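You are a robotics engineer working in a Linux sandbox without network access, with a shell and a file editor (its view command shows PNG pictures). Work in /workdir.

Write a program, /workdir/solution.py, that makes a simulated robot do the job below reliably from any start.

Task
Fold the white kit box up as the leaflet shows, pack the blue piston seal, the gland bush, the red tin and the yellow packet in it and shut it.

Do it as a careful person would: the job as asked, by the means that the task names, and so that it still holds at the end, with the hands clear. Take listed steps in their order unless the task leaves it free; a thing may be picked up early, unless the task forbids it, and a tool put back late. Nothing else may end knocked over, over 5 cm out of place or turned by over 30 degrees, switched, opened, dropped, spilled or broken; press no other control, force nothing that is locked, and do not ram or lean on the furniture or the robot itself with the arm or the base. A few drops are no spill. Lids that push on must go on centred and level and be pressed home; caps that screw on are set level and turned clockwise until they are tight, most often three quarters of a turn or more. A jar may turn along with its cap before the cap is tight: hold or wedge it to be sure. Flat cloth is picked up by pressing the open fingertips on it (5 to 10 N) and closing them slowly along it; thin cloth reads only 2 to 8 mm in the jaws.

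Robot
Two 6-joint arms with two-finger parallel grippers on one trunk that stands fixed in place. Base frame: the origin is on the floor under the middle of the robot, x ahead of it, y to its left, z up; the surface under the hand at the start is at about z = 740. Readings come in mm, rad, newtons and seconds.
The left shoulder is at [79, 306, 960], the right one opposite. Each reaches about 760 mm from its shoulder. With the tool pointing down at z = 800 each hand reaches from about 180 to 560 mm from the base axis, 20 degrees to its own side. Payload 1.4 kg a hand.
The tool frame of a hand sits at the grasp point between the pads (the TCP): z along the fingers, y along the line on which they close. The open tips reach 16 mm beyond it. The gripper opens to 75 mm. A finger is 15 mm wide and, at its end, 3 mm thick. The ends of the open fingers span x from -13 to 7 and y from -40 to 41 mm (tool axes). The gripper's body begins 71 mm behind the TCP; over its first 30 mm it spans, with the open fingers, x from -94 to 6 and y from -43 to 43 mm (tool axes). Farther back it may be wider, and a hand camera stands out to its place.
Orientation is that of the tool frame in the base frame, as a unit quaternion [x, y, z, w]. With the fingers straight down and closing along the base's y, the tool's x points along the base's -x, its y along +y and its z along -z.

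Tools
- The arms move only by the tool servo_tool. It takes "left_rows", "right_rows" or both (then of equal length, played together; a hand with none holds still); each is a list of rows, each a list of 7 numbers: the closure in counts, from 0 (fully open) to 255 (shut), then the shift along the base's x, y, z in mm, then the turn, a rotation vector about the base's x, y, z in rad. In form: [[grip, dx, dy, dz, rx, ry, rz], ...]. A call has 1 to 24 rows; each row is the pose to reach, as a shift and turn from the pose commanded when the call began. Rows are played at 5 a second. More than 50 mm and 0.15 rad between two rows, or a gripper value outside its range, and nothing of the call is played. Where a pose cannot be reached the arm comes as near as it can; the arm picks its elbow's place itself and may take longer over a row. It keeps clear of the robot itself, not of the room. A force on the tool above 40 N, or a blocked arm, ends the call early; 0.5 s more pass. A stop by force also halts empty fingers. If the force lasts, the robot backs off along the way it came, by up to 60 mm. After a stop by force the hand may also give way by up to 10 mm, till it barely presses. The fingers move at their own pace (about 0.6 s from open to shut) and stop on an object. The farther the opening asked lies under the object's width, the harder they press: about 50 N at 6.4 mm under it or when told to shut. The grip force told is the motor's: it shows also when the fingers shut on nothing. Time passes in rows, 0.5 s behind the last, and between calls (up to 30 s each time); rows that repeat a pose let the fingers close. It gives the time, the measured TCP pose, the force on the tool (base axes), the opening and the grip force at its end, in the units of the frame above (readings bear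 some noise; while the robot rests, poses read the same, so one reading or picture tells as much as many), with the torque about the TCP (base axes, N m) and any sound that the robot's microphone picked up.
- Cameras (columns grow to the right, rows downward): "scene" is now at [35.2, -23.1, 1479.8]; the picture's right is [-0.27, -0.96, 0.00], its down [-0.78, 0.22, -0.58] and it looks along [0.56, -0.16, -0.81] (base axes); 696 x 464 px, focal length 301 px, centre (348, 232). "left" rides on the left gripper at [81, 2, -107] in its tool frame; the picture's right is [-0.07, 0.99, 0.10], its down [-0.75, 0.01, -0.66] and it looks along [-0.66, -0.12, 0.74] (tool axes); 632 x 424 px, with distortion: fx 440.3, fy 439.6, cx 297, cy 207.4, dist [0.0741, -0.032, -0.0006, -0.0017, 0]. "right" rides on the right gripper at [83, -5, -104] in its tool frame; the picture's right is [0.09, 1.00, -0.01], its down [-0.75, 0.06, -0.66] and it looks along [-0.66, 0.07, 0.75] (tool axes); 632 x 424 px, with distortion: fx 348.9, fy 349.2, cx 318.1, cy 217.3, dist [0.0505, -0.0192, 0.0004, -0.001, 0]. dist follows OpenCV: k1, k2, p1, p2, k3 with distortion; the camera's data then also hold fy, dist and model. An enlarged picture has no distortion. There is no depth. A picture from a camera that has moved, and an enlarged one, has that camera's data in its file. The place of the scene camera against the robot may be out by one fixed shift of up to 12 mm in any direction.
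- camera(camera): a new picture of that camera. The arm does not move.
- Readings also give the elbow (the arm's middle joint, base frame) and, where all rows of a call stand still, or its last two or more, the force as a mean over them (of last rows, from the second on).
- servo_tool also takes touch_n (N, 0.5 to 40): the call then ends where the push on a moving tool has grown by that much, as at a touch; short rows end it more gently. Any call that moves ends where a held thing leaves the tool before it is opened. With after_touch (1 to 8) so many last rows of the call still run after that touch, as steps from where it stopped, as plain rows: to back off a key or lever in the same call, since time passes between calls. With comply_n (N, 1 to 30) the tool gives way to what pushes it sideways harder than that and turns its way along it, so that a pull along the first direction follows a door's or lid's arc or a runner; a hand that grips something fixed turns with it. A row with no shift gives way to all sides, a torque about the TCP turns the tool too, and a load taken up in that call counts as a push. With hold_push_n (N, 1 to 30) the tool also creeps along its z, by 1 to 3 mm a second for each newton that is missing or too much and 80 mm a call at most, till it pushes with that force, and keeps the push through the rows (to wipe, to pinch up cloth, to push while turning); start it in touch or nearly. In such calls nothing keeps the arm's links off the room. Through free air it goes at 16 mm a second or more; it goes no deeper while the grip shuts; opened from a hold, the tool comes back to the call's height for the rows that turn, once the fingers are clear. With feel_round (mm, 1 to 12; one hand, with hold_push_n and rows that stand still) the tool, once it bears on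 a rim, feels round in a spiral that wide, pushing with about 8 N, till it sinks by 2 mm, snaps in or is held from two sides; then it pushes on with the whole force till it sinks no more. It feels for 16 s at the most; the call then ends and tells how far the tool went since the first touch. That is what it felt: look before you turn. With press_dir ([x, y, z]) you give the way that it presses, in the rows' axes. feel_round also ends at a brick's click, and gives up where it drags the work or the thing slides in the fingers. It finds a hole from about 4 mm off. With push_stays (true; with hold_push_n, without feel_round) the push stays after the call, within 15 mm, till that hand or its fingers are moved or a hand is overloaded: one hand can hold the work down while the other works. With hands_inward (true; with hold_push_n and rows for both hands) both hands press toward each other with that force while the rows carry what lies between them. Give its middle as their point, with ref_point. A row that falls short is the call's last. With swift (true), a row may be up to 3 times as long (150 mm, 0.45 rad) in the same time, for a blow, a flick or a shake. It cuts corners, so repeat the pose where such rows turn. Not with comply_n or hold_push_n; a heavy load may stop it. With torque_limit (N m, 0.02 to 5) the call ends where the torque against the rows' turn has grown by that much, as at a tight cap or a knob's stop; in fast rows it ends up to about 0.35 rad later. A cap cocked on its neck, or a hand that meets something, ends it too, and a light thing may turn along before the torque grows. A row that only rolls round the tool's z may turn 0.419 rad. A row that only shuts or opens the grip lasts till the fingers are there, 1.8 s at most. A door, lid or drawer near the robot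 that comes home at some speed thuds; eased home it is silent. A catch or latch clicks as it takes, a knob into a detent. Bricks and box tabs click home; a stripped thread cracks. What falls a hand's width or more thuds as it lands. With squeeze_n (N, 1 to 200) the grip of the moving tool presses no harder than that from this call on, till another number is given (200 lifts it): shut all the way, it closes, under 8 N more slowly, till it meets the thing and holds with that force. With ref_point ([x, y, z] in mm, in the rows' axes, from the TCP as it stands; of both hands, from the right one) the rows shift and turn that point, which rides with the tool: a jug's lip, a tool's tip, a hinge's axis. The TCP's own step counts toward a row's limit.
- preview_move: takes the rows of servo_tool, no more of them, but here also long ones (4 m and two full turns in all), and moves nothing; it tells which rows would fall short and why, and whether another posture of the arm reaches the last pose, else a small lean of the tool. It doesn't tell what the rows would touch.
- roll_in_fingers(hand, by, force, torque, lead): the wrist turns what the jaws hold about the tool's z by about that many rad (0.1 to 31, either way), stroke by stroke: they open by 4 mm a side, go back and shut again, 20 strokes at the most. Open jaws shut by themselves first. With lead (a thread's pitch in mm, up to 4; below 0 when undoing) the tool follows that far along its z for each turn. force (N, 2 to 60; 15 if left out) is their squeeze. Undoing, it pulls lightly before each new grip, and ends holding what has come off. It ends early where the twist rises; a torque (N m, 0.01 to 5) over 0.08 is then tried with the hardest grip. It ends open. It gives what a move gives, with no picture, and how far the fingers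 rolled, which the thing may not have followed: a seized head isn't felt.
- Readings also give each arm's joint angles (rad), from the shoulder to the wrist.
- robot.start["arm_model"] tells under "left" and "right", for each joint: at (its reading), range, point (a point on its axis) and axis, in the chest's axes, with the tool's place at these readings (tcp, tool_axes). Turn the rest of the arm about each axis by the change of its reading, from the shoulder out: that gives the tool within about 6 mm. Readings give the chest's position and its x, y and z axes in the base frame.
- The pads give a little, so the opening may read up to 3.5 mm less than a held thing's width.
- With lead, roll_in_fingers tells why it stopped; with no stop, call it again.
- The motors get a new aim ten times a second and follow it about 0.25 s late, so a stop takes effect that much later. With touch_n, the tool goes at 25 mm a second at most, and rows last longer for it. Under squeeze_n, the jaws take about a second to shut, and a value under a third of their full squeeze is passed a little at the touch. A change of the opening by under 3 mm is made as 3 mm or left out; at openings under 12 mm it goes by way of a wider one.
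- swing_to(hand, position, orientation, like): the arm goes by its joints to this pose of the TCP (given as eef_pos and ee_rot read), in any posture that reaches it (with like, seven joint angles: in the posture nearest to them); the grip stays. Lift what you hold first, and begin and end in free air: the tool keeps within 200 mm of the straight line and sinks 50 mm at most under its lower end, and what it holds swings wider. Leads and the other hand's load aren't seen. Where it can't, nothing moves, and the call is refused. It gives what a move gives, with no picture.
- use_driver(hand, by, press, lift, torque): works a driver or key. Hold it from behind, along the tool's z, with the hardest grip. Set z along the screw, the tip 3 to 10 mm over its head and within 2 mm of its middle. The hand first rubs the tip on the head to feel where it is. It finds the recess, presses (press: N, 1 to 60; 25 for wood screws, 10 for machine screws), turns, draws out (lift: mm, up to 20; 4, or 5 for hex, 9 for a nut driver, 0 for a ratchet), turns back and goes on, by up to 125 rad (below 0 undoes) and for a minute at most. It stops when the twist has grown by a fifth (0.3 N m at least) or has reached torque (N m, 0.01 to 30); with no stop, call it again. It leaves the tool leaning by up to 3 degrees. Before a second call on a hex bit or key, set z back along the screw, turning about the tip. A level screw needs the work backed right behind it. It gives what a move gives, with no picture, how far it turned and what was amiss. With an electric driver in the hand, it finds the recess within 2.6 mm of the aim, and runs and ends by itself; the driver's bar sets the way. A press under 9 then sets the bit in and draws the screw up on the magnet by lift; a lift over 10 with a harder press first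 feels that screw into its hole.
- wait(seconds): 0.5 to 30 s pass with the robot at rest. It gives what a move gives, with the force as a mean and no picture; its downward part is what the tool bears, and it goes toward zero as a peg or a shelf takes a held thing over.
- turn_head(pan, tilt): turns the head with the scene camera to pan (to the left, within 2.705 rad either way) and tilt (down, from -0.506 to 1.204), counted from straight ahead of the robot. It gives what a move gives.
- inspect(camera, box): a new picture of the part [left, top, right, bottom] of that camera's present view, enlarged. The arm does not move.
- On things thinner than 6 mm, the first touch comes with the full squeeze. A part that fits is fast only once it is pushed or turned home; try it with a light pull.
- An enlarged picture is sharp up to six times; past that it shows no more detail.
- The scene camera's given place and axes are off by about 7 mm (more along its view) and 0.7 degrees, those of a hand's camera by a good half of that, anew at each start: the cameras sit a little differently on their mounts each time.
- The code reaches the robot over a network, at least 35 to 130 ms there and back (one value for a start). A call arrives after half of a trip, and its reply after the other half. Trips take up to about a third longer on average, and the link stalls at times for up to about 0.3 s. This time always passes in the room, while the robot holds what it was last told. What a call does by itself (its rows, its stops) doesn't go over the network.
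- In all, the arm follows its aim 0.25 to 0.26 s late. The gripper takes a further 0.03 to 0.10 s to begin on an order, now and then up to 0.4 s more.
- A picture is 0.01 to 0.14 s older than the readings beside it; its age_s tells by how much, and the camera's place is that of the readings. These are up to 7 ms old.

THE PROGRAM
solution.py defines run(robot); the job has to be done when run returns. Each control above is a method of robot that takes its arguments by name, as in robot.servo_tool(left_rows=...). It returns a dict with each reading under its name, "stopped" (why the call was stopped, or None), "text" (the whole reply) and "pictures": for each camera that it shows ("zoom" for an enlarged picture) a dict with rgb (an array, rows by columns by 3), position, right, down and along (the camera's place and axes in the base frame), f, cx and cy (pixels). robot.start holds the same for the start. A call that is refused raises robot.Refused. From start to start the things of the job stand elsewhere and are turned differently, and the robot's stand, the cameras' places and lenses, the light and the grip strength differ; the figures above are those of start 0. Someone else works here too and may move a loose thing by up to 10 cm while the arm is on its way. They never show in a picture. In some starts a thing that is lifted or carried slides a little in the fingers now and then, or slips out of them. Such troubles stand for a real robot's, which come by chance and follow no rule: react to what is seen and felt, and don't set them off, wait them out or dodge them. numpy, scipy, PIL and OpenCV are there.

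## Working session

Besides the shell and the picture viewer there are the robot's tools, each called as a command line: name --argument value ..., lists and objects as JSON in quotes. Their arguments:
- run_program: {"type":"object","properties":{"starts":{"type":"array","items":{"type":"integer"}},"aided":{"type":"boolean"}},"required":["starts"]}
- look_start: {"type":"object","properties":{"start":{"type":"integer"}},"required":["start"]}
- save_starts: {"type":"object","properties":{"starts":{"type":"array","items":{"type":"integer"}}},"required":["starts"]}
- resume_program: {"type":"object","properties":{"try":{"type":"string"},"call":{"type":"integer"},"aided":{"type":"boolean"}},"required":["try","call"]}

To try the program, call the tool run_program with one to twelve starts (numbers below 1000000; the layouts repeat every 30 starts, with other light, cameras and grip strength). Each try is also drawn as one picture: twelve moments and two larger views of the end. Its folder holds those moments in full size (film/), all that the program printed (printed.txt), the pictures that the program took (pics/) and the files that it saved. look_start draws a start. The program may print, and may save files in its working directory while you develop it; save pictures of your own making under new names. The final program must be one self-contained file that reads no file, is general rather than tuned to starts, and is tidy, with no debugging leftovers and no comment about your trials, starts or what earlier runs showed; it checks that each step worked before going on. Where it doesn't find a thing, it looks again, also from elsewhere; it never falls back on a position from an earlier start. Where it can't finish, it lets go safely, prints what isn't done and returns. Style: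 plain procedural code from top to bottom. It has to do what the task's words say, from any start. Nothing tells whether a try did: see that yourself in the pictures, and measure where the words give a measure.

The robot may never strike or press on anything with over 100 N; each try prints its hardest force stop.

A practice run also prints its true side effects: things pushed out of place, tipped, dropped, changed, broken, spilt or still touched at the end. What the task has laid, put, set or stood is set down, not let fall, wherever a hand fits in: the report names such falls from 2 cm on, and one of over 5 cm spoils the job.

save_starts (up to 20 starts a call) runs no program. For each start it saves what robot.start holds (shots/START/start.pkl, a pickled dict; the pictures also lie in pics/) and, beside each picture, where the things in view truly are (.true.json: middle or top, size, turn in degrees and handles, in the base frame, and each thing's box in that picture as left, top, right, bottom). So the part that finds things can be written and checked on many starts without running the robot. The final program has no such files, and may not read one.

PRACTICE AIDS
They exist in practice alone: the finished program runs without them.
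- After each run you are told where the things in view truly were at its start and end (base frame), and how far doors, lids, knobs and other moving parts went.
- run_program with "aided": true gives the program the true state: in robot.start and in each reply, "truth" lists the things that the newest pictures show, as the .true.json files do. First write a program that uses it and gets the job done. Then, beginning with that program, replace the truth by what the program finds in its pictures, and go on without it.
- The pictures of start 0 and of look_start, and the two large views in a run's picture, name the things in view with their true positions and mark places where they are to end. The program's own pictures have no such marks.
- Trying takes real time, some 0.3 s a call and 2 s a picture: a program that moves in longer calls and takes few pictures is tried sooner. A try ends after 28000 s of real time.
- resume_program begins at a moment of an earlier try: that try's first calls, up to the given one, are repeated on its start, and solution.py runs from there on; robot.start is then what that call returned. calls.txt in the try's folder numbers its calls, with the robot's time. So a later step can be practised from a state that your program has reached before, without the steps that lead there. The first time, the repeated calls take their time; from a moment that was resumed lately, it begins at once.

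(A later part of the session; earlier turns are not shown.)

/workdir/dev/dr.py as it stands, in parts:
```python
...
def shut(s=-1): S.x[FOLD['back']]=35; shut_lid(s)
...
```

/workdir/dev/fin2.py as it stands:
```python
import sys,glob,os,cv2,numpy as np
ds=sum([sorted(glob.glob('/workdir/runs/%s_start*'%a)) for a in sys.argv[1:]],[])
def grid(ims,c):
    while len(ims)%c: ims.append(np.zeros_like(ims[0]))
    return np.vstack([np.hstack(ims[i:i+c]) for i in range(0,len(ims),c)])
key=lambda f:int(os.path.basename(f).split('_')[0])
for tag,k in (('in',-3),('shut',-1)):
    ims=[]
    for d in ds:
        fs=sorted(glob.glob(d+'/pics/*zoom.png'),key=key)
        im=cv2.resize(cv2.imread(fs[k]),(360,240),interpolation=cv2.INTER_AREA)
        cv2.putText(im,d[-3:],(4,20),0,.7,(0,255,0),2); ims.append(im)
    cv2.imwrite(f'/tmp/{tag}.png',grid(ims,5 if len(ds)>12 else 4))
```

run_program --starts '[226,227,228,231,232,233,234,235,236,237,238,273]'

```text
start 226: the program ran to its end; ended at 744 s after 827 calls; force stops 0; side effects: none; picture: runs/151_start226/film.png
truly, at the start (base frame, mm): white kit box middle [361.0, 7.0, 735.0], turned -92.0 degrees; blue piston seal middle [283.0, 229.0, 742.0], turned 62.0 degrees; white kit box inside top [363.0, 7.0, 737.0], turned -92.0 degrees; gland bush middle [517.0, 226.0, 742.0], turned -103.0 degrees; red tin middle [344.0, -291.0, 743.0], turned -123.0 degrees; yellow packet middle [295.0, -184.0, 743.0], turned -99.0 degrees; white kit box left side middle [365.0, 116.0, 735.0], turned to 0.0 degrees (shut 90.0, open 0.0); white kit box right side middle [357.0, -102.0, 735.0], turned to 0.0 degrees (shut 90.0, open 0.0); white kit box left front ear middle [266.0, 120.0, 735.0],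 turned to -0.0 degrees (shut 90.0, open 0.0); white kit box left back ear middle [461.0, 112.0, 735.0], turned to 0.0 degrees (shut 90.0, open 0.0); white kit box right back ear middle [453.0, -106.0, 735.0], turned to 0.0 degrees (shut 90.0, open 0.0); white kit box right front ear middle [257.0, -98.0, 735.0], turned to -0.0 degrees (shut 90.0, open 0.0); white kit box front wall middle [264.0, 11.0, 735.0], turned to -0.0 degrees (shut 90.0, open 0.0); white kit box back wall middle [458.0, 3.0, 735.0], turned to -0.0 degrees (shut 90.0, open 0.0); white kit box wall top middle [238.0, 12.0, 735.0], turned to -0.0 degrees (shut 90.0, open 0.0); white kit box left lid wing middle [556.0, 98.0, 735.0], turned to 0.0 degrees (shut 90.0, open 0.0)
truly, at the end (base frame, mm): white kit box middle [332.0, -32.0, 735.0], turned -85.0 degrees; white kit box inside top [333.0, -32.0, 737.0], turned -85.0 degrees
truly, parts that move: white kit box left side turns from 90 (shut) to 0 (open) degrees: 0 at the start, 0 to 161.2 on the way, 90.4 at the end; white kit box right side turns from 90 (shut) to 0 (open) degrees: 0 at the start, 0 to 161.1 on the way, 90.8 at the end; white kit box left front ear turns from 90 (shut) to 0 (open) degrees: -0 at the start, -78.9 to 172 on the way, 89.6 at the end; white kit box left back ear turns from 90 (shut) to 0 (open) degrees: 0 at the start, -78.9 to 172 on the way, 89.4 at the end; white kit box right back ear turns from 90 (shut) to 0 (open) degrees: 0 at the start, -78.9 to 172 on the way, 89.4 at the end; white kit box right front ear turns from 90 (shut) to 0 (open) degrees: -0 at the start, -78.9 to 172 on the way, 89.6 at the end; white kit box front wall turns from 90 (shut) to 0 (open) degrees: -0 at the start, -0.1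 to 90.5 on the way, 89.4 at the end; white kit box back wall turns from 90 (shut) to 0 (open) degrees: -0 at the start, -0.8 to 90.5 on the way, 88.3 at the end
The box is folded, packed and shut.

start 227: the program ran to its end; ended at 905 s after 945 calls; force stops 0; side effects: none; picture: runs/151_start227/film.png
truly, at the start (base frame, mm): white kit box middle [394.0, -47.0, 732.0], turned -108.0 degrees; blue piston seal middle [377.0, -275.0, 739.0], turned -141.0 degrees; white kit box inside top [396.0, -48.0, 733.0], turned -108.0 degrees; gland bush middle [367.0, 194.0, 739.0], turned 61.0 degrees; red tin middle [480.0, 137.0, 740.0], turned -126.0 degrees; yellow packet middle [298.0, -251.0, 740.0], turned 111.0 degrees; white kit box right front ear middle [267.0, -121.0, 732.0], turned to -0.0 degrees (shut 90.0, open 0.0); white kit box right side middle [362.0, -151.0, 732.0], turned to 0.0 degrees (shut 90.0, open 0.0); white kit box front wall middle [302.0, -18.0, 732.0], turned to -0.0 degrees (shut 90.0, open 0.0); white kit box wall top middle [277.0, -10.0, 732.0], turned to -0.0 degrees (shut 90.0, open 0.0); white kit box inner wall middle [253.0, -3.0, 732.0], turned to 0.0 degrees (shut 90.0, open 0.0); white kit box right back ear middle [453.0, -180.0, 732.0], turned to 0.0 degrees (shut 90.0, open 0.0); white kit box back wall middle [487.0, -76.0, 732.0], turned to -0.0 degrees (shut 90.0, open 0.0); white kit box left front ear middle [333.0, 87.0, 732.0], turned to -0.0 degrees (shut 90.0, open 0.0); white kit box left side middle [427.0, 57.0, 732.0], turned to 0.0 degrees (shut 90.0, open 0.0); white kit box right lid wing middle [547.0, -199.0, 732.0], turned to 0.0 degrees (shut 90.0, open 0.0)
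truly, at the end (base frame, mm): white kit box middle [331.0, -26.0, 732.0], turned -88.0 degrees; white kit box inside top [332.0, -26.0, 733.0], turned -88.0 degrees
truly, parts that move: white kit box right front ear turns from 90 (shut) to 0 (open) degrees: -0 at the start, -78.9 to 172 on the way, 89.6 at the end; white kit box right side turns from 90 (shut) to 0 (open) degrees: 0 at the start, 0 to 161 on the way, 90 at the end; white kit box front wall turns from 90 (shut) to 0 (open) degrees: -0 at the start, -0 to 90.6 on the way, 89.4 at the end; white kit box wall top turns from 90 (shut) to 0 (open) degrees: -0 at the start, -0 to 98.6 on the way, 85.7 at the end; white kit box inner wall turns from 90 (shut) to 0 (open) degrees: 0 at the start, -6.3 to 109.2 on the way, 93.4 at the end; white kit box right back ear turns from 90 (shut) to 0 (open) degrees: 0 at the start, -78.9 to 172 on the way, 89.4 at the end; white kit box back wall turns from 90 (shut) to 0 (open) degrees: -0 at the start, -1 to 90.5 on the way, 87.4 at the end; white kit box left front ear turns from 90 (shut) to 0 (open) degrees: -0 at the start, -78.3 to 172 on the way, 89.6 at the end
carry_in: the red tin is not in the jaws
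The box is folded, packed and shut.

start 228: the program ran to its end; ended at 780 s after 843 calls; force stops 0; side effects: none; picture: runs/151_start228/film.png
truly, at the start (base frame, mm): white kit box middle [430.0, -151.0, 745.0], turned -111.0 degrees; blue piston seal middle [495.0, 230.0, 751.0], turned 166.0 degrees; white kit box inside top [432.0, -151.0, 746.0], turned -111.0 degrees; gland bush middle [384.0, -326.0, 752.0], turned -167.0 degrees; red tin middle [427.0, -393.0, 752.0], turned -58.0 degrees; yellow packet middle [304.0, 177.0, 752.0], turned 83.0 degrees; white kit box right front ear middle [298.0, -216.0, 745.0], turned to -0.0 degrees (shut 90.0, open 0.0); white kit box right side middle [391.0, -252.0, 745.0], turned to 0.0 degrees (shut 90.0, open 0.0); white kit box left front ear middle [377.0, -13.0, 745.0], turned to -0.0 degrees (shut 90.0, open 0.0); white kit box front wall middle [340.0, -115.0, 745.0], turned to -0.0 degrees (shut 90.0, open 0.0); white kit box inner wall middle [292.0, -97.0, 745.0], turned to 0.0 degrees (shut 90.0, open 0.0); white kit box wall top middle [316.0, -106.0, 745.0], turned to -0.0 degrees (shut 90.0, open 0.0); white kit box right back ear middle [480.0, -287.0, 745.0], turned to 0.0 degrees (shut 90.0, open 0.0); white kit box left side middle [470.0, -49.0, 745.0], turned to 0.0 degrees (shut 90.0, open 0.0); white kit box back wall middle [521.0, -186.0, 745.0], turned to -0.0 degrees (shut 90.0, open 0.0); white kit box right lid wing middle [573.0, -312.0, 745.0], turned to 0.0 degrees (shut 90.0, open 0.0)
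truly, at the end (base frame, mm): white kit box middle [317.0, -67.0, 745.0], turned -85.0 degrees; white kit box inside top [319.0, -67.0, 746.0], turned -85.0 degrees; white kit box right side middle [324.0, -153.0, 767.0], turned to 90.1 degrees (shut 90.0, open 0.0); white kit box right lid wing middle [329.0, -147.0, 769.0], turned to 95.0 degrees (shut 90.0, open 0.0)
truly, parts that move: white kit box right front ear turns from 90 (shut) to 0 (open) degrees: -0 at the start, -78.9 to 172 on the way, 89.6 at the end; white kit box right side turns from 90 (shut) to 0 (open) degrees: 0 at the start, 0 to 161.1 on the way, 90.1 at the end; white kit box left front ear turns from 90 (shut) to 0 (open) degrees: -0 at the start, -78.9 to 172 on the way, 89.6 at the end; white kit box front wall turns from 90 (shut) to 0 (open) degrees: -0 at the start, -0 to 90.6 on the way, 89.4 at the end; white kit box inner wall turns from 90 (shut) to 0 (open) degrees: 0 at the start, -6.2 to 110.1 on the way, 94.4 at the end; white kit box wall top turns from 90 (shut) to 0 (open) degrees: -0 at the start, -0.6 to 98.6 on the way, 84.6 at the end; white kit box right back ear turns from 90 (shut) to 0 (open) degrees: 0 at the start, -78.9 to 172 on the way, 89.4 at the end; white kit box left side turns from 90 (shut) to 0 (open) degrees: 0 at the start, 0 to 161.2 on the way, 91.6 at the end
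The box is folded, packed and shut.

start 231: the program ran to its end; ended at 814 s after 836 calls; force stops 0; side effects: none; picture: runs/151_start231/film.png
truly, at the start (base frame, mm): white kit box middle [364.0, 62.0, 736.0], turned -83.0 degrees; blue piston seal middle [416.0, -168.0, 744.0], turned 103.0 degrees; white kit box inside top [365.0, 62.0, 738.0], turned -83.0 degrees; gland bush middle [471.0, 407.0, 744.0], turned 131.0 degrees; red tin middle [321.0, -132.0, 744.0], turned 78.0 degrees; yellow packet middle [315.0, 441.0, 745.0], turned -47.0 degrees; white kit box right front ear middle [278.0, -58.0, 736.0], turned to -0.0 degrees (shut 90.0, open 0.0); white kit box front wall middle [268.0, 50.0, 736.0], turned to -0.0 degrees (shut 90.0, open 0.0); white kit box wall top middle [242.0, 47.0, 736.0], turned to -0.0 degrees (shut 90.0, open 0.0); white kit box inner wall middle [217.0, 44.0, 736.0], turned to 0.0 degrees (shut 90.0, open 0.0); white kit box left side middle [351.0, 170.0, 736.0], turned to 0.0 degrees (shut 90.0, open 0.0); white kit box left front ear middle [252.0, 158.0, 736.0], turned to -0.0 degrees (shut 90.0, open 0.0); white kit box right side middle [377.0, -47.0, 736.0], turned to 0.0 degrees (shut 90.0, open 0.0); white kit box left back ear middle [446.0, 181.0, 736.0], turned to 0.0 degrees (shut 90.0, open 0.0); white kit box right back ear middle [472.0, -35.0, 736.0], turned to 0.0 degrees (shut 90.0, open 0.0); white kit box back wall middle [460.0, 73.0, 736.0], turned to -0.0 degrees (shut 90.0, open 0.0)
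truly, at the end (base frame, mm): white kit box middle [334.0, -38.0, 736.0], turned -87.0 degrees; white kit box inside top [336.0, -38.0, 738.0], turned -87.0 degrees
truly, parts that move: white kit box right front ear turns from 90 (shut) to 0 (open) degrees: -0 at the start, -78.9 to 172 on the way, 89.6 at the end; white kit box front wall turns from 90 (shut) to 0 (open) degrees: -0 at the start, -0 to 90.6 on the way, 89.4 at the end; white kit box wall top turns from 90 (shut) to 0 (open) degrees: -0 at the start, -0 to 98.6 on the way, 85.3 at the end; white kit box inner wall turns from 90 (shut) to 0 (open) degrees: 0 at the start, -4.1 to 110.2 on the way, 93.8 at the end; white kit box left side turns from 90 (shut) to 0 (open) degrees: 0 at the start, 0 to 160.9 on the way, 91.6 at the end; white kit box left front ear turns from 90 (shut) to 0 (open) degrees: -0 at the start, -78.4 to 172 on the way, 89.6 at the end; white kit box right side turns from 90 (shut) to 0 (open) degrees: 0 at the start, 0 to 161.4 on the way, 90.1 at the end; white kit box left back ear turns from 90 (shut) to 0 (open) degrees: 0 at the start, -78.4 to 172 on the way, 89.5 at the end
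The box is folded, packed and shut.

start 232: the program ran to its end; ended at 741 s after 770 calls; force stops 0; side effects: none; picture: runs/151_start232/film.png
truly, at the start (base frame, mm): white kit box middle [340.0, -20.0, 736.0], turned -100.0 degrees; blue piston seal middle [418.0, -414.0, 742.0], turned -35.0 degrees; white kit box inside top [342.0, -20.0, 737.0], turned -100.0 degrees; gland bush middle [289.0, 243.0, 744.0], turned 32.0 degrees; red tin middle [433.0, -277.0, 743.0], turned -138.0 degrees; yellow packet middle [449.0, 254.0, 744.0], turned 166.0 degrees; white kit box right side middle [321.0, -127.0, 736.0], turned to 0.0 degrees (shut 90.0, open 0.0); white kit box left front ear middle [261.0, 105.0, 736.0], turned to -0.0 degrees (shut 90.0, open 0.0); white kit box left side middle [359.0, 88.0, 736.0], turned to 0.0 degrees (shut 90.0, open 0.0); white kit box right front ear middle [223.0, -110.0, 736.0], turned to -0.0 degrees (shut 90.0, open 0.0); white kit box right back ear middle [416.0, -144.0, 736.0], turned to 0.0 degrees (shut 90.0, open 0.0); white kit box front wall middle [245.0, -3.0, 736.0], turned to -0.0 degrees (shut 90.0, open 0.0); white kit box left back ear middle [454.0, 71.0, 736.0], turned to 0.0 degrees (shut 90.0, open 0.0); white kit box wall top middle [219.0, 2.0, 736.0], turned to -0.0 degrees (shut 90.0, open 0.0); white kit box inner wall middle [194.0, 6.0, 736.0], turned to -0.0 degrees (shut 90.0, open 0.0); white kit box back wall middle [435.0, -36.0, 736.0], turned to -0.0 degrees (shut 90.0, open 0.0)
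truly, at the end (base frame, mm): white kit box middle [343.0, -28.0, 736.0], turned -87.0 degrees; white kit box inside top [345.0, -28.0, 737.0], turned -87.0 degrees
truly, parts that move: white kit box right side turns from 90 (shut) to 0 (open) degrees: 0 at the start, 0 to 161.2 on the way, 89.6 at the end; white kit box left front ear turns from 90 (shut) to 0 (open) degrees: -0 at the start, -77.4 to 172 on the way, 89.6 at the end; white kit box left side turns from 90 (shut) to 0 (open) degrees: 0 at the start, 0 to 160.6 on the way, 91.6 at the end; white kit box right front ear turns from 90 (shut) to 0 (open) degrees: -0 at the start, -78.9 to 172 on the way, 89.6 at the end; white kit box right back ear turns from 90 (shut) to 0 (open) degrees: 0 at the start, -78.9 to 172 on the way, 89.4 at the end; white kit box front wall turns from 90 (shut) to 0 (open) degrees: -0 at the start, -0 to 90.6 on the way, 89.4 at the end; white kit box left back ear turns from 90 (shut) to 0 (open) degrees: 0 at the start, -77.3 to 172 on the way, 89.5 at the end; white kit box wall top turns from 90 (shut) to 0 (open) degrees: -0 at the start, -0 to 98 on the way, 90.8 at the end
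The box is folded, packed and shut.

start 233: the program ran to its end; ended at 870 s after 896 calls; force stops 0; side effects: none; picture: runs/151_start233/film.png
truly, at the start (base frame, mm): white kit box middle [424.0, 54.0, 739.0], turned -146.0 degrees; blue piston seal middle [240.0, 243.0, 746.0], turned 177.0 degrees; white kit box inside top [425.0, 53.0, 740.0], turned -146.0 degrees; gland bush middle [301.0, -307.0, 746.0], turned 90.0 degrees; red tin middle [413.0, 280.0, 746.0], turned 40.0 degrees; yellow packet middle [341.0, -161.0, 747.0], turned -153.0 degrees; white kit box inner wall middle [341.0, 177.0, 739.0], turned to 0.0 degrees (shut 90.0, open 0.0); white kit box wall top middle [356.0, 156.0, 739.0], turned to -0.0 degrees (shut 90.0, open 0.0); white kit box right back ear middle [387.0, -86.0, 739.0], turned to 0.0 degrees (shut 90.0, open 0.0); white kit box right side middle [333.0, -7.0, 739.0], turned to 0.0 degrees (shut 90.0, open 0.0); white kit box front wall middle [370.0, 135.0, 739.0], turned to -0.0 degrees (shut 90.0, open 0.0); white kit box left front ear middle [459.0, 197.0, 739.0], turned to -0.0 degrees (shut 90.0, open 0.0); white kit box right front ear middle [278.0, 76.0, 739.0], turned to -0.0 degrees (shut 90.0, open 0.0); white kit box right lid wing middle [448.0, -160.0, 739.0], turned to 0.0 degrees (shut 90.0, open 0.0); white kit box back wall middle [478.0, -26.0, 739.0], turned to -0.0 degrees (shut 90.0, open 0.0); white kit box left side middle [515.0, 115.0, 739.0], turned to 0.0 degrees (shut 90.0, open 0.0)
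truly, at the end (base frame, mm): white kit box middle [345.0, 1.0, 739.0], turned -91.0 degrees; white kit box inside top [346.0, 1.0, 740.0], turned -91.0 degrees
truly, parts that move: white kit box inner wall turns from 90 (shut) to 0 (open) degrees: 0 at the start, -4.5 to 109 on the way, 95.3 at the end; white kit box wall top turns from 90 (shut) to 0 (open) degrees: -0 at the start, -0 to 98.5 on the way, 83.8 at the end; white kit box right back ear turns from 90 (shut) to 0 (open) degrees: 0 at the start, -78.9 to 172 on the way, 89.4 at the end; white kit box right side turns from 90 (shut) to 0 (open) degrees: 0 at the start, 0 to 161.3 on the way, 90 at the end; white kit box front wall turns from 90 (shut) to 0 (open) degrees: -0 at the start, -0 to 90.6 on the way, 89.4 at the end; white kit box left front ear turns from 90 (shut) to 0 (open) degrees: -0 at the start, -77.9 to 172 on the way, 89.6 at the end; white kit box right front ear turns from 90 (shut) to 0 (open) degrees: -0 at the start, -78.9 to 172 on the way, 89.6 at the end; white kit box right lid wing turns from 90 (shut) to 0 (open) degrees: 0 at the start, 0 to 172 on the way, 94.4 at the end
The box is folded, packed and shut.

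start 234: the program ran to its end; ended at 1017 s after 1041 calls; force stops 0; side effects: none; picture: runs/151_start234/film.png
truly, at the start (base frame, mm): white kit box middle [436.0, 140.0, 737.0], turned -72.0 degrees; blue piston seal middle [426.0, 407.0, 745.0], turned -107.0 degrees; white kit box inside top [438.0, 141.0, 739.0], turned -72.0 degrees; gland bush middle [540.0, -82.0, 745.0], turned 10.0 degrees; red tin middle [683.0, -3.0, 745.0], turned 155.0 degrees; yellow packet middle [521.0, 332.0, 745.0], turned 76.0 degrees; white kit box left side middle [403.0, 244.0, 737.0], turned to 0.0 degrees (shut 90.0, open 0.0); white kit box left front ear middle [309.0, 214.0, 737.0], turned to -0.0 degrees (shut 90.0, open 0.0); white kit box left back ear middle [495.0, 273.0, 737.0], turned to 0.0 degrees (shut 90.0, open 0.0); white kit box front wall middle [344.0, 111.0, 737.0], turned to -0.0 degrees (shut 90.0, open 0.0); white kit box wall top middle [319.0, 103.0, 737.0], turned to -0.0 degrees (shut 90.0, open 0.0); white kit box left lid wing middle [589.0, 292.0, 737.0], turned to 0.0 degrees (shut 90.0, open 0.0); white kit box back wall middle [529.0, 170.0, 737.0], turned to -0.0 degrees (shut 90.0, open 0.0); white kit box inner wall middle [295.0, 95.0, 737.0], turned to 0.0 degrees (shut 90.0, open 0.0); white kit box lid middle [616.0, 197.0, 737.0], turned to 0.0 degrees (shut 90.0, open 0.0); white kit box right side middle [469.0, 36.0, 737.0], turned to 0.0 degrees (shut 90.0, open 0.0)
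truly, at the end (base frame, mm): white kit box middle [336.0, 30.0, 737.0], turned -88.0 degrees; white kit box inside top [338.0, 31.0, 739.0], turned -88.0 degrees
truly, parts that move: white kit box left side turns from 90 (shut) to 0 (open) degrees: 0 at the start, 0 to 161.2 on the way, 91.6 at the end; white kit box left front ear turns from 90 (shut) to 0 (open) degrees: -0 at the start, -78.9 to 172 on the way, 89.6 at the end; white kit box left back ear turns from 90 (shut) to 0 (open) degrees: 0 at the start, -78.9 to 172 on the way, 89.5 at the end; white kit box front wall turns from 90 (shut) to 0 (open) degrees: -0 at the start, -0 to 90.6 on the way, 89.4 at the end; white kit box wall top turns from 90 (shut) to 0 (open) degrees: -0 at the start, -0 to 98.1 on the way, 84.9 at the end; white kit box left lid wing turns from 90 (shut) to 0 (open) degrees: 0 at the start, 0 to 172 on the way, 94.9 at the end; white kit box back wall turns from 90 (shut) to 0 (open) degrees: -0 at the start, -0.9 to 90.5 on the way, 88.3 at the end; white kit box inner wall turns from 90 (shut) to 0 (open) degrees: 0 at the start, -4 to 109.6 on the way, 94.2 at the end
advance_blank: the gland bush is not in the jaws
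advance_blank: the gland bush is not in the jaws
The box is folded, packed and shut.

start 235: the program ran to its end; ended at 789 s after 865 calls; force stops 0; side effects: none; picture: runs/151_start235/film.png
truly, at the start (base frame, mm): white kit box middle [433.0, -24.0, 734.0], turned -99.0 degrees; blue piston seal middle [372.0, 281.0, 741.0], turned -113.0 degrees; white kit box inside top [434.0, -25.0, 735.0], turned -99.0 degrees; gland bush middle [211.0, -367.0, 741.0], turned -80.0 degrees; red tin middle [239.0, 223.0, 741.0], turned 117.0 degrees; yellow packet middle [290.0, -177.0, 741.0], turned -10.0 degrees; white kit box right front ear middle [318.0, -117.0, 734.0], turned to -0.0 degrees (shut 90.0, open 0.0); white kit box right side middle [416.0, -132.0, 734.0], turned to 0.0 degrees (shut 90.0, open 0.0); white kit box front wall middle [337.0, -10.0, 734.0], turned to -0.0 degrees (shut 90.0, open 0.0); white kit box right back ear middle [511.0, -147.0, 734.0], turned to 0.0 degrees (shut 90.0, open 0.0); white kit box wall top middle [311.0, -6.0, 734.0], turned to -0.0 degrees (shut 90.0, open 0.0); white kit box inner wall middle [286.0, -2.0, 734.0], turned to 0.0 degrees (shut 90.0, open 0.0); white kit box left front ear middle [351.0, 98.0, 734.0], turned to -0.0 degrees (shut 90.0, open 0.0); white kit box back wall middle [528.0, -39.0, 734.0], turned to -0.0 degrees (shut 90.0, open 0.0); white kit box left side middle [449.0, 83.0, 734.0], turned to 0.0 degrees (shut 90.0, open 0.0); white kit box right lid wing middle [607.0, -151.0, 734.0], turned to 0.0 degrees (shut 90.0, open 0.0)
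truly, at the end (base frame, mm): white kit box middle [341.0, -25.0, 734.0], turned -89.0 degrees; white kit box inside top [343.0, -25.0, 735.0], turned -89.0 degrees
truly, parts that move: white kit box right front ear turns from 90 (shut) to 0 (open) degrees: -0 at the start, -78.9 to 172 on the way, 89.6 at the end; white kit box right side turns from 90 (shut) to 0 (open) degrees: 0 at the start, 0 to 161.2 on the way, 90 at the end; white kit box front wall turns from 90 (shut) to 0 (open) degrees: -0 at the start, -0 to 90.6 on the way, 89.4 at the end; white kit box right back ear turns from 90 (shut) to 0 (open) degrees: 0 at the start, -78.9 to 172 on the way, 89.4 at the end; white kit box wall top turns from 90 (shut) to 0 (open) degrees: -0 at the start, -0 to 98.1 on the way, 83.8 at the end; white kit box inner wall turns from 90 (shut) to 0 (open) degrees: 0 at the start, -6.4 to 109.5 on the way, 95.3 at the end; white kit box left front ear turns from 90 (shut) to 0 (open) degrees: -0 at the start, -78.9 to 172 on the way, 89.6 at the end; white kit box back wall turns from 90 (shut) to 0 (open) degrees: -0 at the start, -1.1 to 90.5 on the way, 89.9 at the end
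The box is folded, packed and shut.

start 236: the program ran to its end; ended at 866 s after 982 calls; force stops 0; side effects: none; picture: runs/151_start236/film.png
truly, at the start (base frame, mm): white kit box middle [349.0, -24.0, 734.0], turned -77.0 degrees; blue piston seal middle [304.0, 270.0, 741.0], turned 47.0 degrees; white kit box inside top [351.0, -23.0, 736.0], turned -77.0 degrees; gland bush middle [452.0, -175.0, 741.0], turned -73.0 degrees; red tin middle [375.0, 156.0, 742.0], turned -94.0 degrees; yellow packet middle [368.0, -263.0, 743.0], turned -96.0 degrees; white kit box left side middle [325.0, 83.0, 734.0], turned to 0.0 degrees (shut 90.0, open 0.0); white kit box right side middle [374.0, -130.0, 734.0], turned to 0.0 degrees (shut 90.0, open 0.0); white kit box right front ear middle [277.0, -152.0, 734.0], turned to -0.0 degrees (shut 90.0, open 0.0); white kit box left front ear middle [228.0, 60.0, 734.0], turned to -0.0 degrees (shut 90.0, open 0.0); white kit box left back ear middle [418.0, 104.0, 734.0], turned to 0.0 degrees (shut 90.0, open 0.0); white kit box right back ear middle [467.0, -108.0, 734.0], turned to 0.0 degrees (shut 90.0, open 0.0); white kit box front wall middle [255.0, -45.0, 734.0], turned to -0.0 degrees (shut 90.0, open 0.0); white kit box back wall middle [443.0, -2.0, 734.0], turned to -0.0 degrees (shut 90.0, open 0.0); white kit box wall top middle [230.0, -51.0, 734.0], turned to -0.0 degrees (shut 90.0, open 0.0); white kit box inner wall middle [205.0, -57.0, 734.0], turned to -0.0 degrees (shut 90.0, open 0.0)
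truly, at the end (base frame, mm): white kit box middle [343.0, 28.0, 734.0], turned -92.0 degrees; white kit box inside top [345.0, 28.0, 736.0], turned -92.0 degrees
truly, parts that move: white kit box left side turns from 90 (shut) to 0 (open) degrees: 0 at the start, 0 to 161.2 on the way, 91.5 at the end; white kit box right side turns from 90 (shut) to 0 (open) degrees: 0 at the start, 0 to 160.9 on the way, 89.9 at the end; white kit box right front ear turns from 90 (shut) to 0 (open) degrees: -0 at the start, -78.4 to 172 on the way, 89.6 at the end; white kit box left front ear turns from 90 (shut) to 0 (open) degrees: -0 at the start, -78.9 to 172 on the way, 89.6 at the end; white kit box left back ear turns from 90 (shut) to 0 (open) degrees: 0 at the start, -78.9 to 172 on the way, 89.5 at the end; white kit box right back ear turns from 90 (shut) to 0 (open) degrees: 0 at the start, -78.3 to 172 on the way, 89.4 at the end; white kit box front wall turns from 90 (shut) to 0 (open) degrees: -0 at the start, -0 to 90.6 on the way, 89.4 at the end; white kit box back wall turns from 90 (shut) to 0 (open) degrees: -0 at the start, -1.1 to 90.5 on the way, 89.8 at the end
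The box is folded, packed and shut.

start 237: the program ran to its end; ended at 778 s after 878 calls; force stops 0; side effects: none; picture: runs/151_start237/film.png
truly, at the start (base frame, mm): white kit box middle [329.0, 198.0, 748.0], turned -95.0 degrees; blue piston seal middle [412.0, 395.0, 755.0], turned -137.0 degrees; white kit box inside top [331.0, 198.0, 749.0], turned -95.0 degrees; gland bush middle [337.0, 446.0, 756.0], turned -55.0 degrees; red tin middle [546.0, 29.0, 755.0], turned -121.0 degrees; yellow packet middle [238.0, -103.0, 756.0], turned 101.0 degrees; white kit box right side middle [319.0, 89.0, 748.0], turned to 0.0 degrees (shut 90.0, open 0.0); white kit box right front ear middle [220.0, 99.0, 748.0], turned to -0.0 degrees (shut 90.0, open 0.0); white kit box left front ear middle [240.0, 316.0, 748.0], turned to -0.0 degrees (shut 90.0, open 0.0); white kit box left side middle [339.0, 307.0, 748.0], turned to 0.0 degrees (shut 90.0, open 0.0); white kit box right back ear middle [415.0, 81.0, 748.0], turned to 0.0 degrees (shut 90.0, open 0.0); white kit box left back ear middle [434.0, 298.0, 748.0], turned to 0.0 degrees (shut 90.0, open 0.0); white kit box front wall middle [233.0, 207.0, 748.0], turned to -0.0 degrees (shut 90.0, open 0.0); white kit box wall top middle [207.0, 209.0, 748.0], turned to -0.0 degrees (shut 90.0, open 0.0); white kit box inner wall middle [181.0, 211.0, 748.0], turned to 0.0 degrees (shut 90.0, open 0.0); white kit box back wall middle [425.0, 190.0, 748.0], turned to -0.0 degrees (shut 90.0, open 0.0)
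truly, at the end (base frame, mm): white kit box middle [346.0, 1.0, 748.0], turned -89.0 degrees; white kit box inside top [348.0, 1.0, 749.0], turned -89.0 degrees; leaflet middle [567.0, 575.0, 879.0], turned -70.0 degrees
truly, parts that move: white kit box right side turns from 90 (shut) to 0 (open) degrees: 0 at the start, 0 to 160.9 on the way, 91.3 at the end; white kit box right front ear turns from 90 (shut) to 0 (open) degrees: -0 at the start, -78.3 to 172 on the way, 89.6 at the end; white kit box left front ear turns from 90 (shut) to 0 (open) degrees: -0 at the start, -78.3 to 172 on the way, 89.6 at the end; white kit box left side turns from 90 (shut) to 0 (open) degrees: 0 at the start, 0 to 160.9 on the way, 90.3 at the end; white kit box right back ear turns from 90 (shut) to 0 (open) degrees: 0 at the start, -78.2 to 172 on the way, 89.4 at the end; white kit box left back ear turns from 90 (shut) to 0 (open) degrees: 0 at the start, -78.3 to 172 on the way, 89.4 at the end; white kit box front wall turns from 90 (shut) to 0 (open) degrees: -0 at the start, -0 to 90.6 on the way, 89.4 at the end; white kit box wall top turns from 90 (shut) to 0 (open) degrees: -0 at the start, -0 to 98 on the way, 84.9 at the end
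The box is folded, packed and shut.

start 238: the program ran to its end; ended at 883 s after 993 calls; force stops 0; side effects: none; picture: runs/151_start238/film.png
truly, at the start (base frame, mm): white kit box middle [477.0, -7.0, 744.0], turned -119.0 degrees; blue piston seal middle [497.0, -257.0, 750.0], turned -60.0 degrees; white kit box inside top [479.0, -7.0, 745.0], turned -119.0 degrees; gland bush middle [319.0, 165.0, 751.0], turned 27.0 degrees; red tin middle [390.0, -206.0, 750.0], turned -152.0 degrees; yellow packet middle [473.0, 305.0, 751.0], turned -69.0 degrees; white kit box left front ear middle [444.0, 137.0, 744.0], turned to -0.0 degrees (shut 90.0, open 0.0); white kit box inner wall middle [348.0, 66.0, 744.0], turned to 0.0 degrees (shut 90.0, open 0.0); white kit box wall top middle [370.0, 53.0, 744.0], turned to -0.0 degrees (shut 90.0, open 0.0); white kit box front wall middle [393.0, 41.0, 744.0], turned to -0.0 degrees (shut 90.0, open 0.0); white kit box left side middle [530.0, 89.0, 744.0], turned to 0.0 degrees (shut 90.0, open 0.0); white kit box right front ear middle [337.0, -53.0, 744.0], turned to -0.0 degrees (shut 90.0, open 0.0); white kit box right side middle [424.0, -102.0, 744.0], turned to 0.0 degrees (shut 90.0, open 0.0); white kit box left back ear middle [614.0, 41.0, 744.0], turned to 0.0 degrees (shut 90.0, open 0.0); white kit box back wall middle [562.0, -54.0, 744.0], turned to -0.0 degrees (shut 90.0, open 0.0); white kit box right back ear middle [508.0, -149.0, 744.0], turned to 0.0 degrees (shut 90.0, open 0.0)
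truly, at the end (base frame, mm): white kit box middle [327.0, 22.0, 744.0], turned -82.0 degrees; white kit box inside top [328.0, 22.0, 745.0], turned -82.0 degrees
truly, parts that move: white kit box left front ear turns from 90 (shut) to 0 (open) degrees: -0 at the start, -78.1 to 172 on the way, 89.6 at the end; white kit box inner wall turns from 90 (shut) to 0 (open) degrees: 0 at the start, -0.7 to 109.8 on the way, 93.9 at the end; white kit box wall top turns from 90 (shut) to 0 (open) degrees: -0 at the start, -0.2 to 98.6 on the way, 85.2 at the end; white kit box front wall turns from 90 (shut) to 0 (open) degrees: -0 at the start, -0 to 90.6 on the way, 89.4 at the end; white kit box left side turns from 90 (shut) to 0 (open) degrees: 0 at the start, 0 to 160.8 on the way, 91.6 at the end; white kit box right front ear turns from 90 (shut) to 0 (open) degrees: -0 at the start, -78.3 to 172 on the way, 89.6 at the end; white kit box right side turns from 90 (shut) to 0 (open) degrees: 0 at the start, 0 to 160.8 on the way, 90.1 at the end; white kit box left back ear turns from 90 (shut) to 0 (open) degrees: 0 at the start, -78.1 to 172 on the way, 89.5 at the end
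The box is folded, packed and shut.

start 273: the program ran to its end; ended at 835 s after 942 calls; force stops 0; side effects: none; picture: runs/151_start273/film.png
truly, at the start (base frame, mm): white kit box middle [428.0, -78.0, 732.0], turned -111.0 degrees; blue piston seal middle [380.0, -400.0, 739.0], turned 100.0 degrees; white kit box inside top [429.0, -78.0, 733.0], turned -111.0 degrees; gland bush middle [646.0, 59.0, 740.0], turned -36.0 degrees; red tin middle [365.0, -248.0, 739.0], turned 91.0 degrees; yellow packet middle [439.0, 130.0, 739.0], turned -179.0 degrees; white kit box right side middle [388.0, -179.0, 732.0], turned to 0.0 degrees (shut 90.0, open 0.0); white kit box right front ear middle [296.0, -144.0, 732.0], turned to -0.0 degrees (shut 90.0, open 0.0); white kit box right back ear middle [478.0, -214.0, 732.0], turned to 0.0 degrees (shut 90.0, open 0.0); white kit box front wall middle [337.0, -43.0, 732.0], turned to -0.0 degrees (shut 90.0, open 0.0); white kit box wall top middle [313.0, -33.0, 732.0], turned to -0.0 degrees (shut 90.0, open 0.0); white kit box inner wall middle [289.0, -24.0, 732.0], turned to -0.0 degrees (shut 90.0, open 0.0); white kit box back wall middle [518.0, -112.0, 732.0], turned to -0.0 degrees (shut 90.0, open 0.0); white kit box right lid wing middle [570.0, -239.0, 732.0], turned to 0.0 degrees (shut 90.0, open 0.0); white kit box left side middle [467.0, 24.0, 732.0], turned to 0.0 degrees (shut 90.0, open 0.0); white kit box left front ear middle [374.0, 60.0, 732.0], turned to -0.0 degrees (shut 90.0, open 0.0)
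truly, at the end (base frame, mm): white kit box middle [333.0, -55.0, 732.0], turned -96.0 degrees; white kit box inside top [335.0, -55.0, 733.0], turned -96.0 degrees; white kit box right side middle [324.0, -141.0, 755.0], turned to 89.9 degrees (shut 90.0, open 0.0); white kit box right lid wing middle [330.0, -136.0, 756.0], turned to 93.6 degrees (shut 90.0, open 0.0)
truly, parts that move: white kit box right side turns from 90 (shut) to 0 (open) degrees: 0 at the start, 0 to 160.9 on the way, 89.9 at the end; white kit box right front ear turns from 90 (shut) to 0 (open) degrees: -0 at the start, -78.4 to 172 on the way, 89.6 at the end; white kit box right back ear turns from 90 (shut) to 0 (open) degrees: 0 at the start, -78.3 to 172 on the way, 89.4 at the end; white kit box front wall turns from 90 (shut) to 0 (open) degrees: -0 at the start, -0 to 90.6 on the way, 89.3 at the end; white kit box wall top turns from 90 (shut) to 0 (open) degrees: -0 at the start, -0 to 97.2 on the way, 90 at the end; white kit box inner wall turns from 90 (shut) to 0 (open) degrees: -0 at the start, -0 to 108.7 on the way, 89.1 at the end; white kit box back wall turns from 90 (shut) to 0 (open) degrees: -0 at the start, -1.5 to 90.5 on the way, 90.5 at the end; white kit box right lid wing turns from 90 (shut) to 0 (open) degrees: 0 at the start, 0 to 172 on the way, 93.6 at the end
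The box is folded, packed and shut.
```

```bash
cd /workdir; python3 dev/fin2.py 151 && python3 - <<'EOF'
import cv2,numpy as np
a,b=cv2.imread('/tmp/in.png'),cv2.imread('/tmp/shut.png'); print(a.shape,b.shape)
EOF
```

```text
(720, 1440, 3) (720, 1440, 3)
```

View /tmp/in.png

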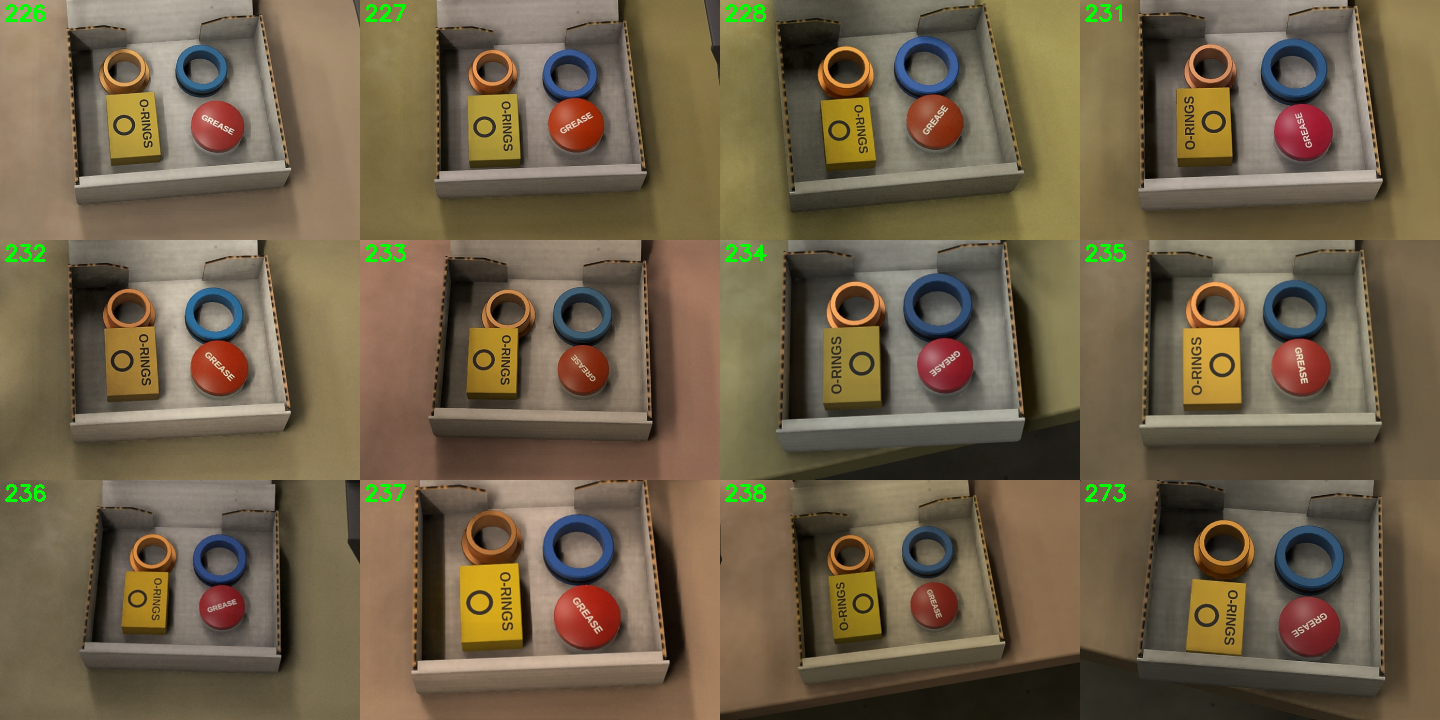

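View /tmp/shut.png

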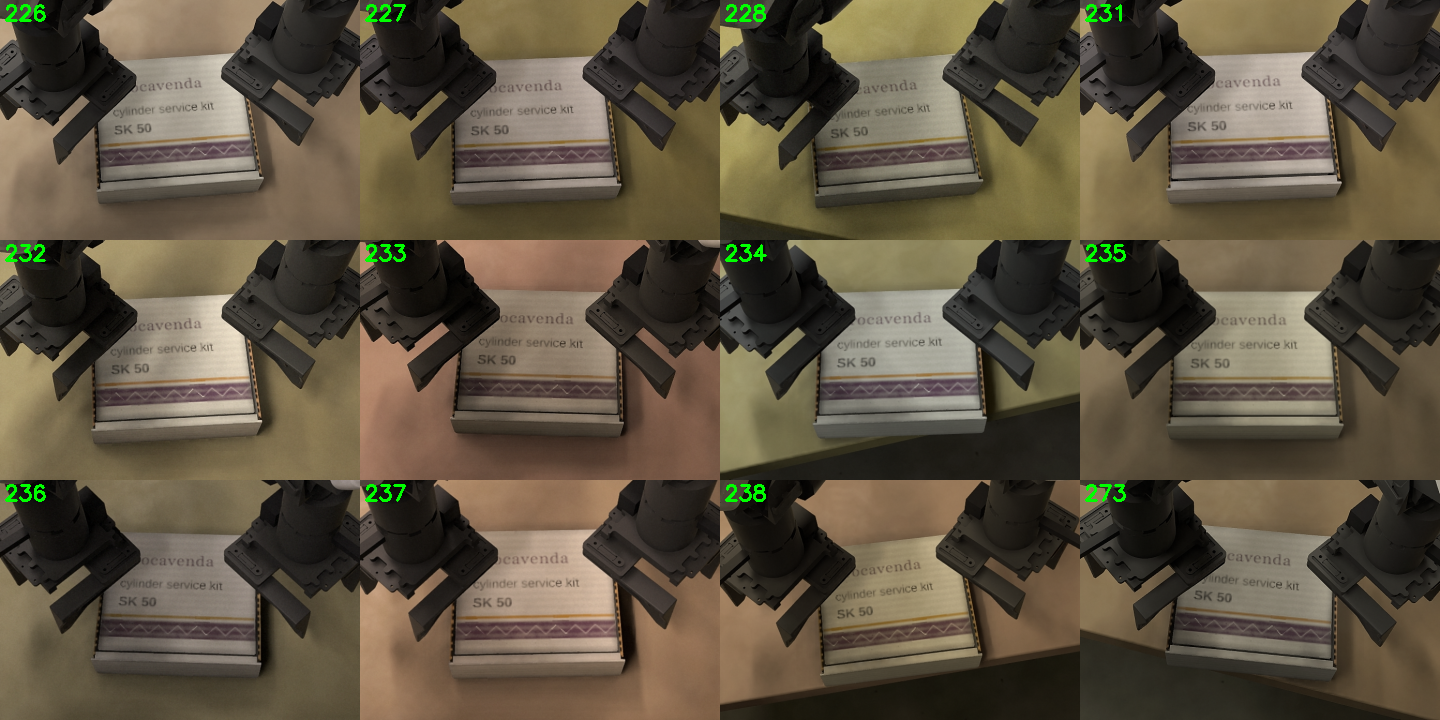

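```bash
cd /workdir && cp dev/cand_149.py dev/good_151.py && cmp solution.py dev/good_151.py
```

```text
(no output)
```

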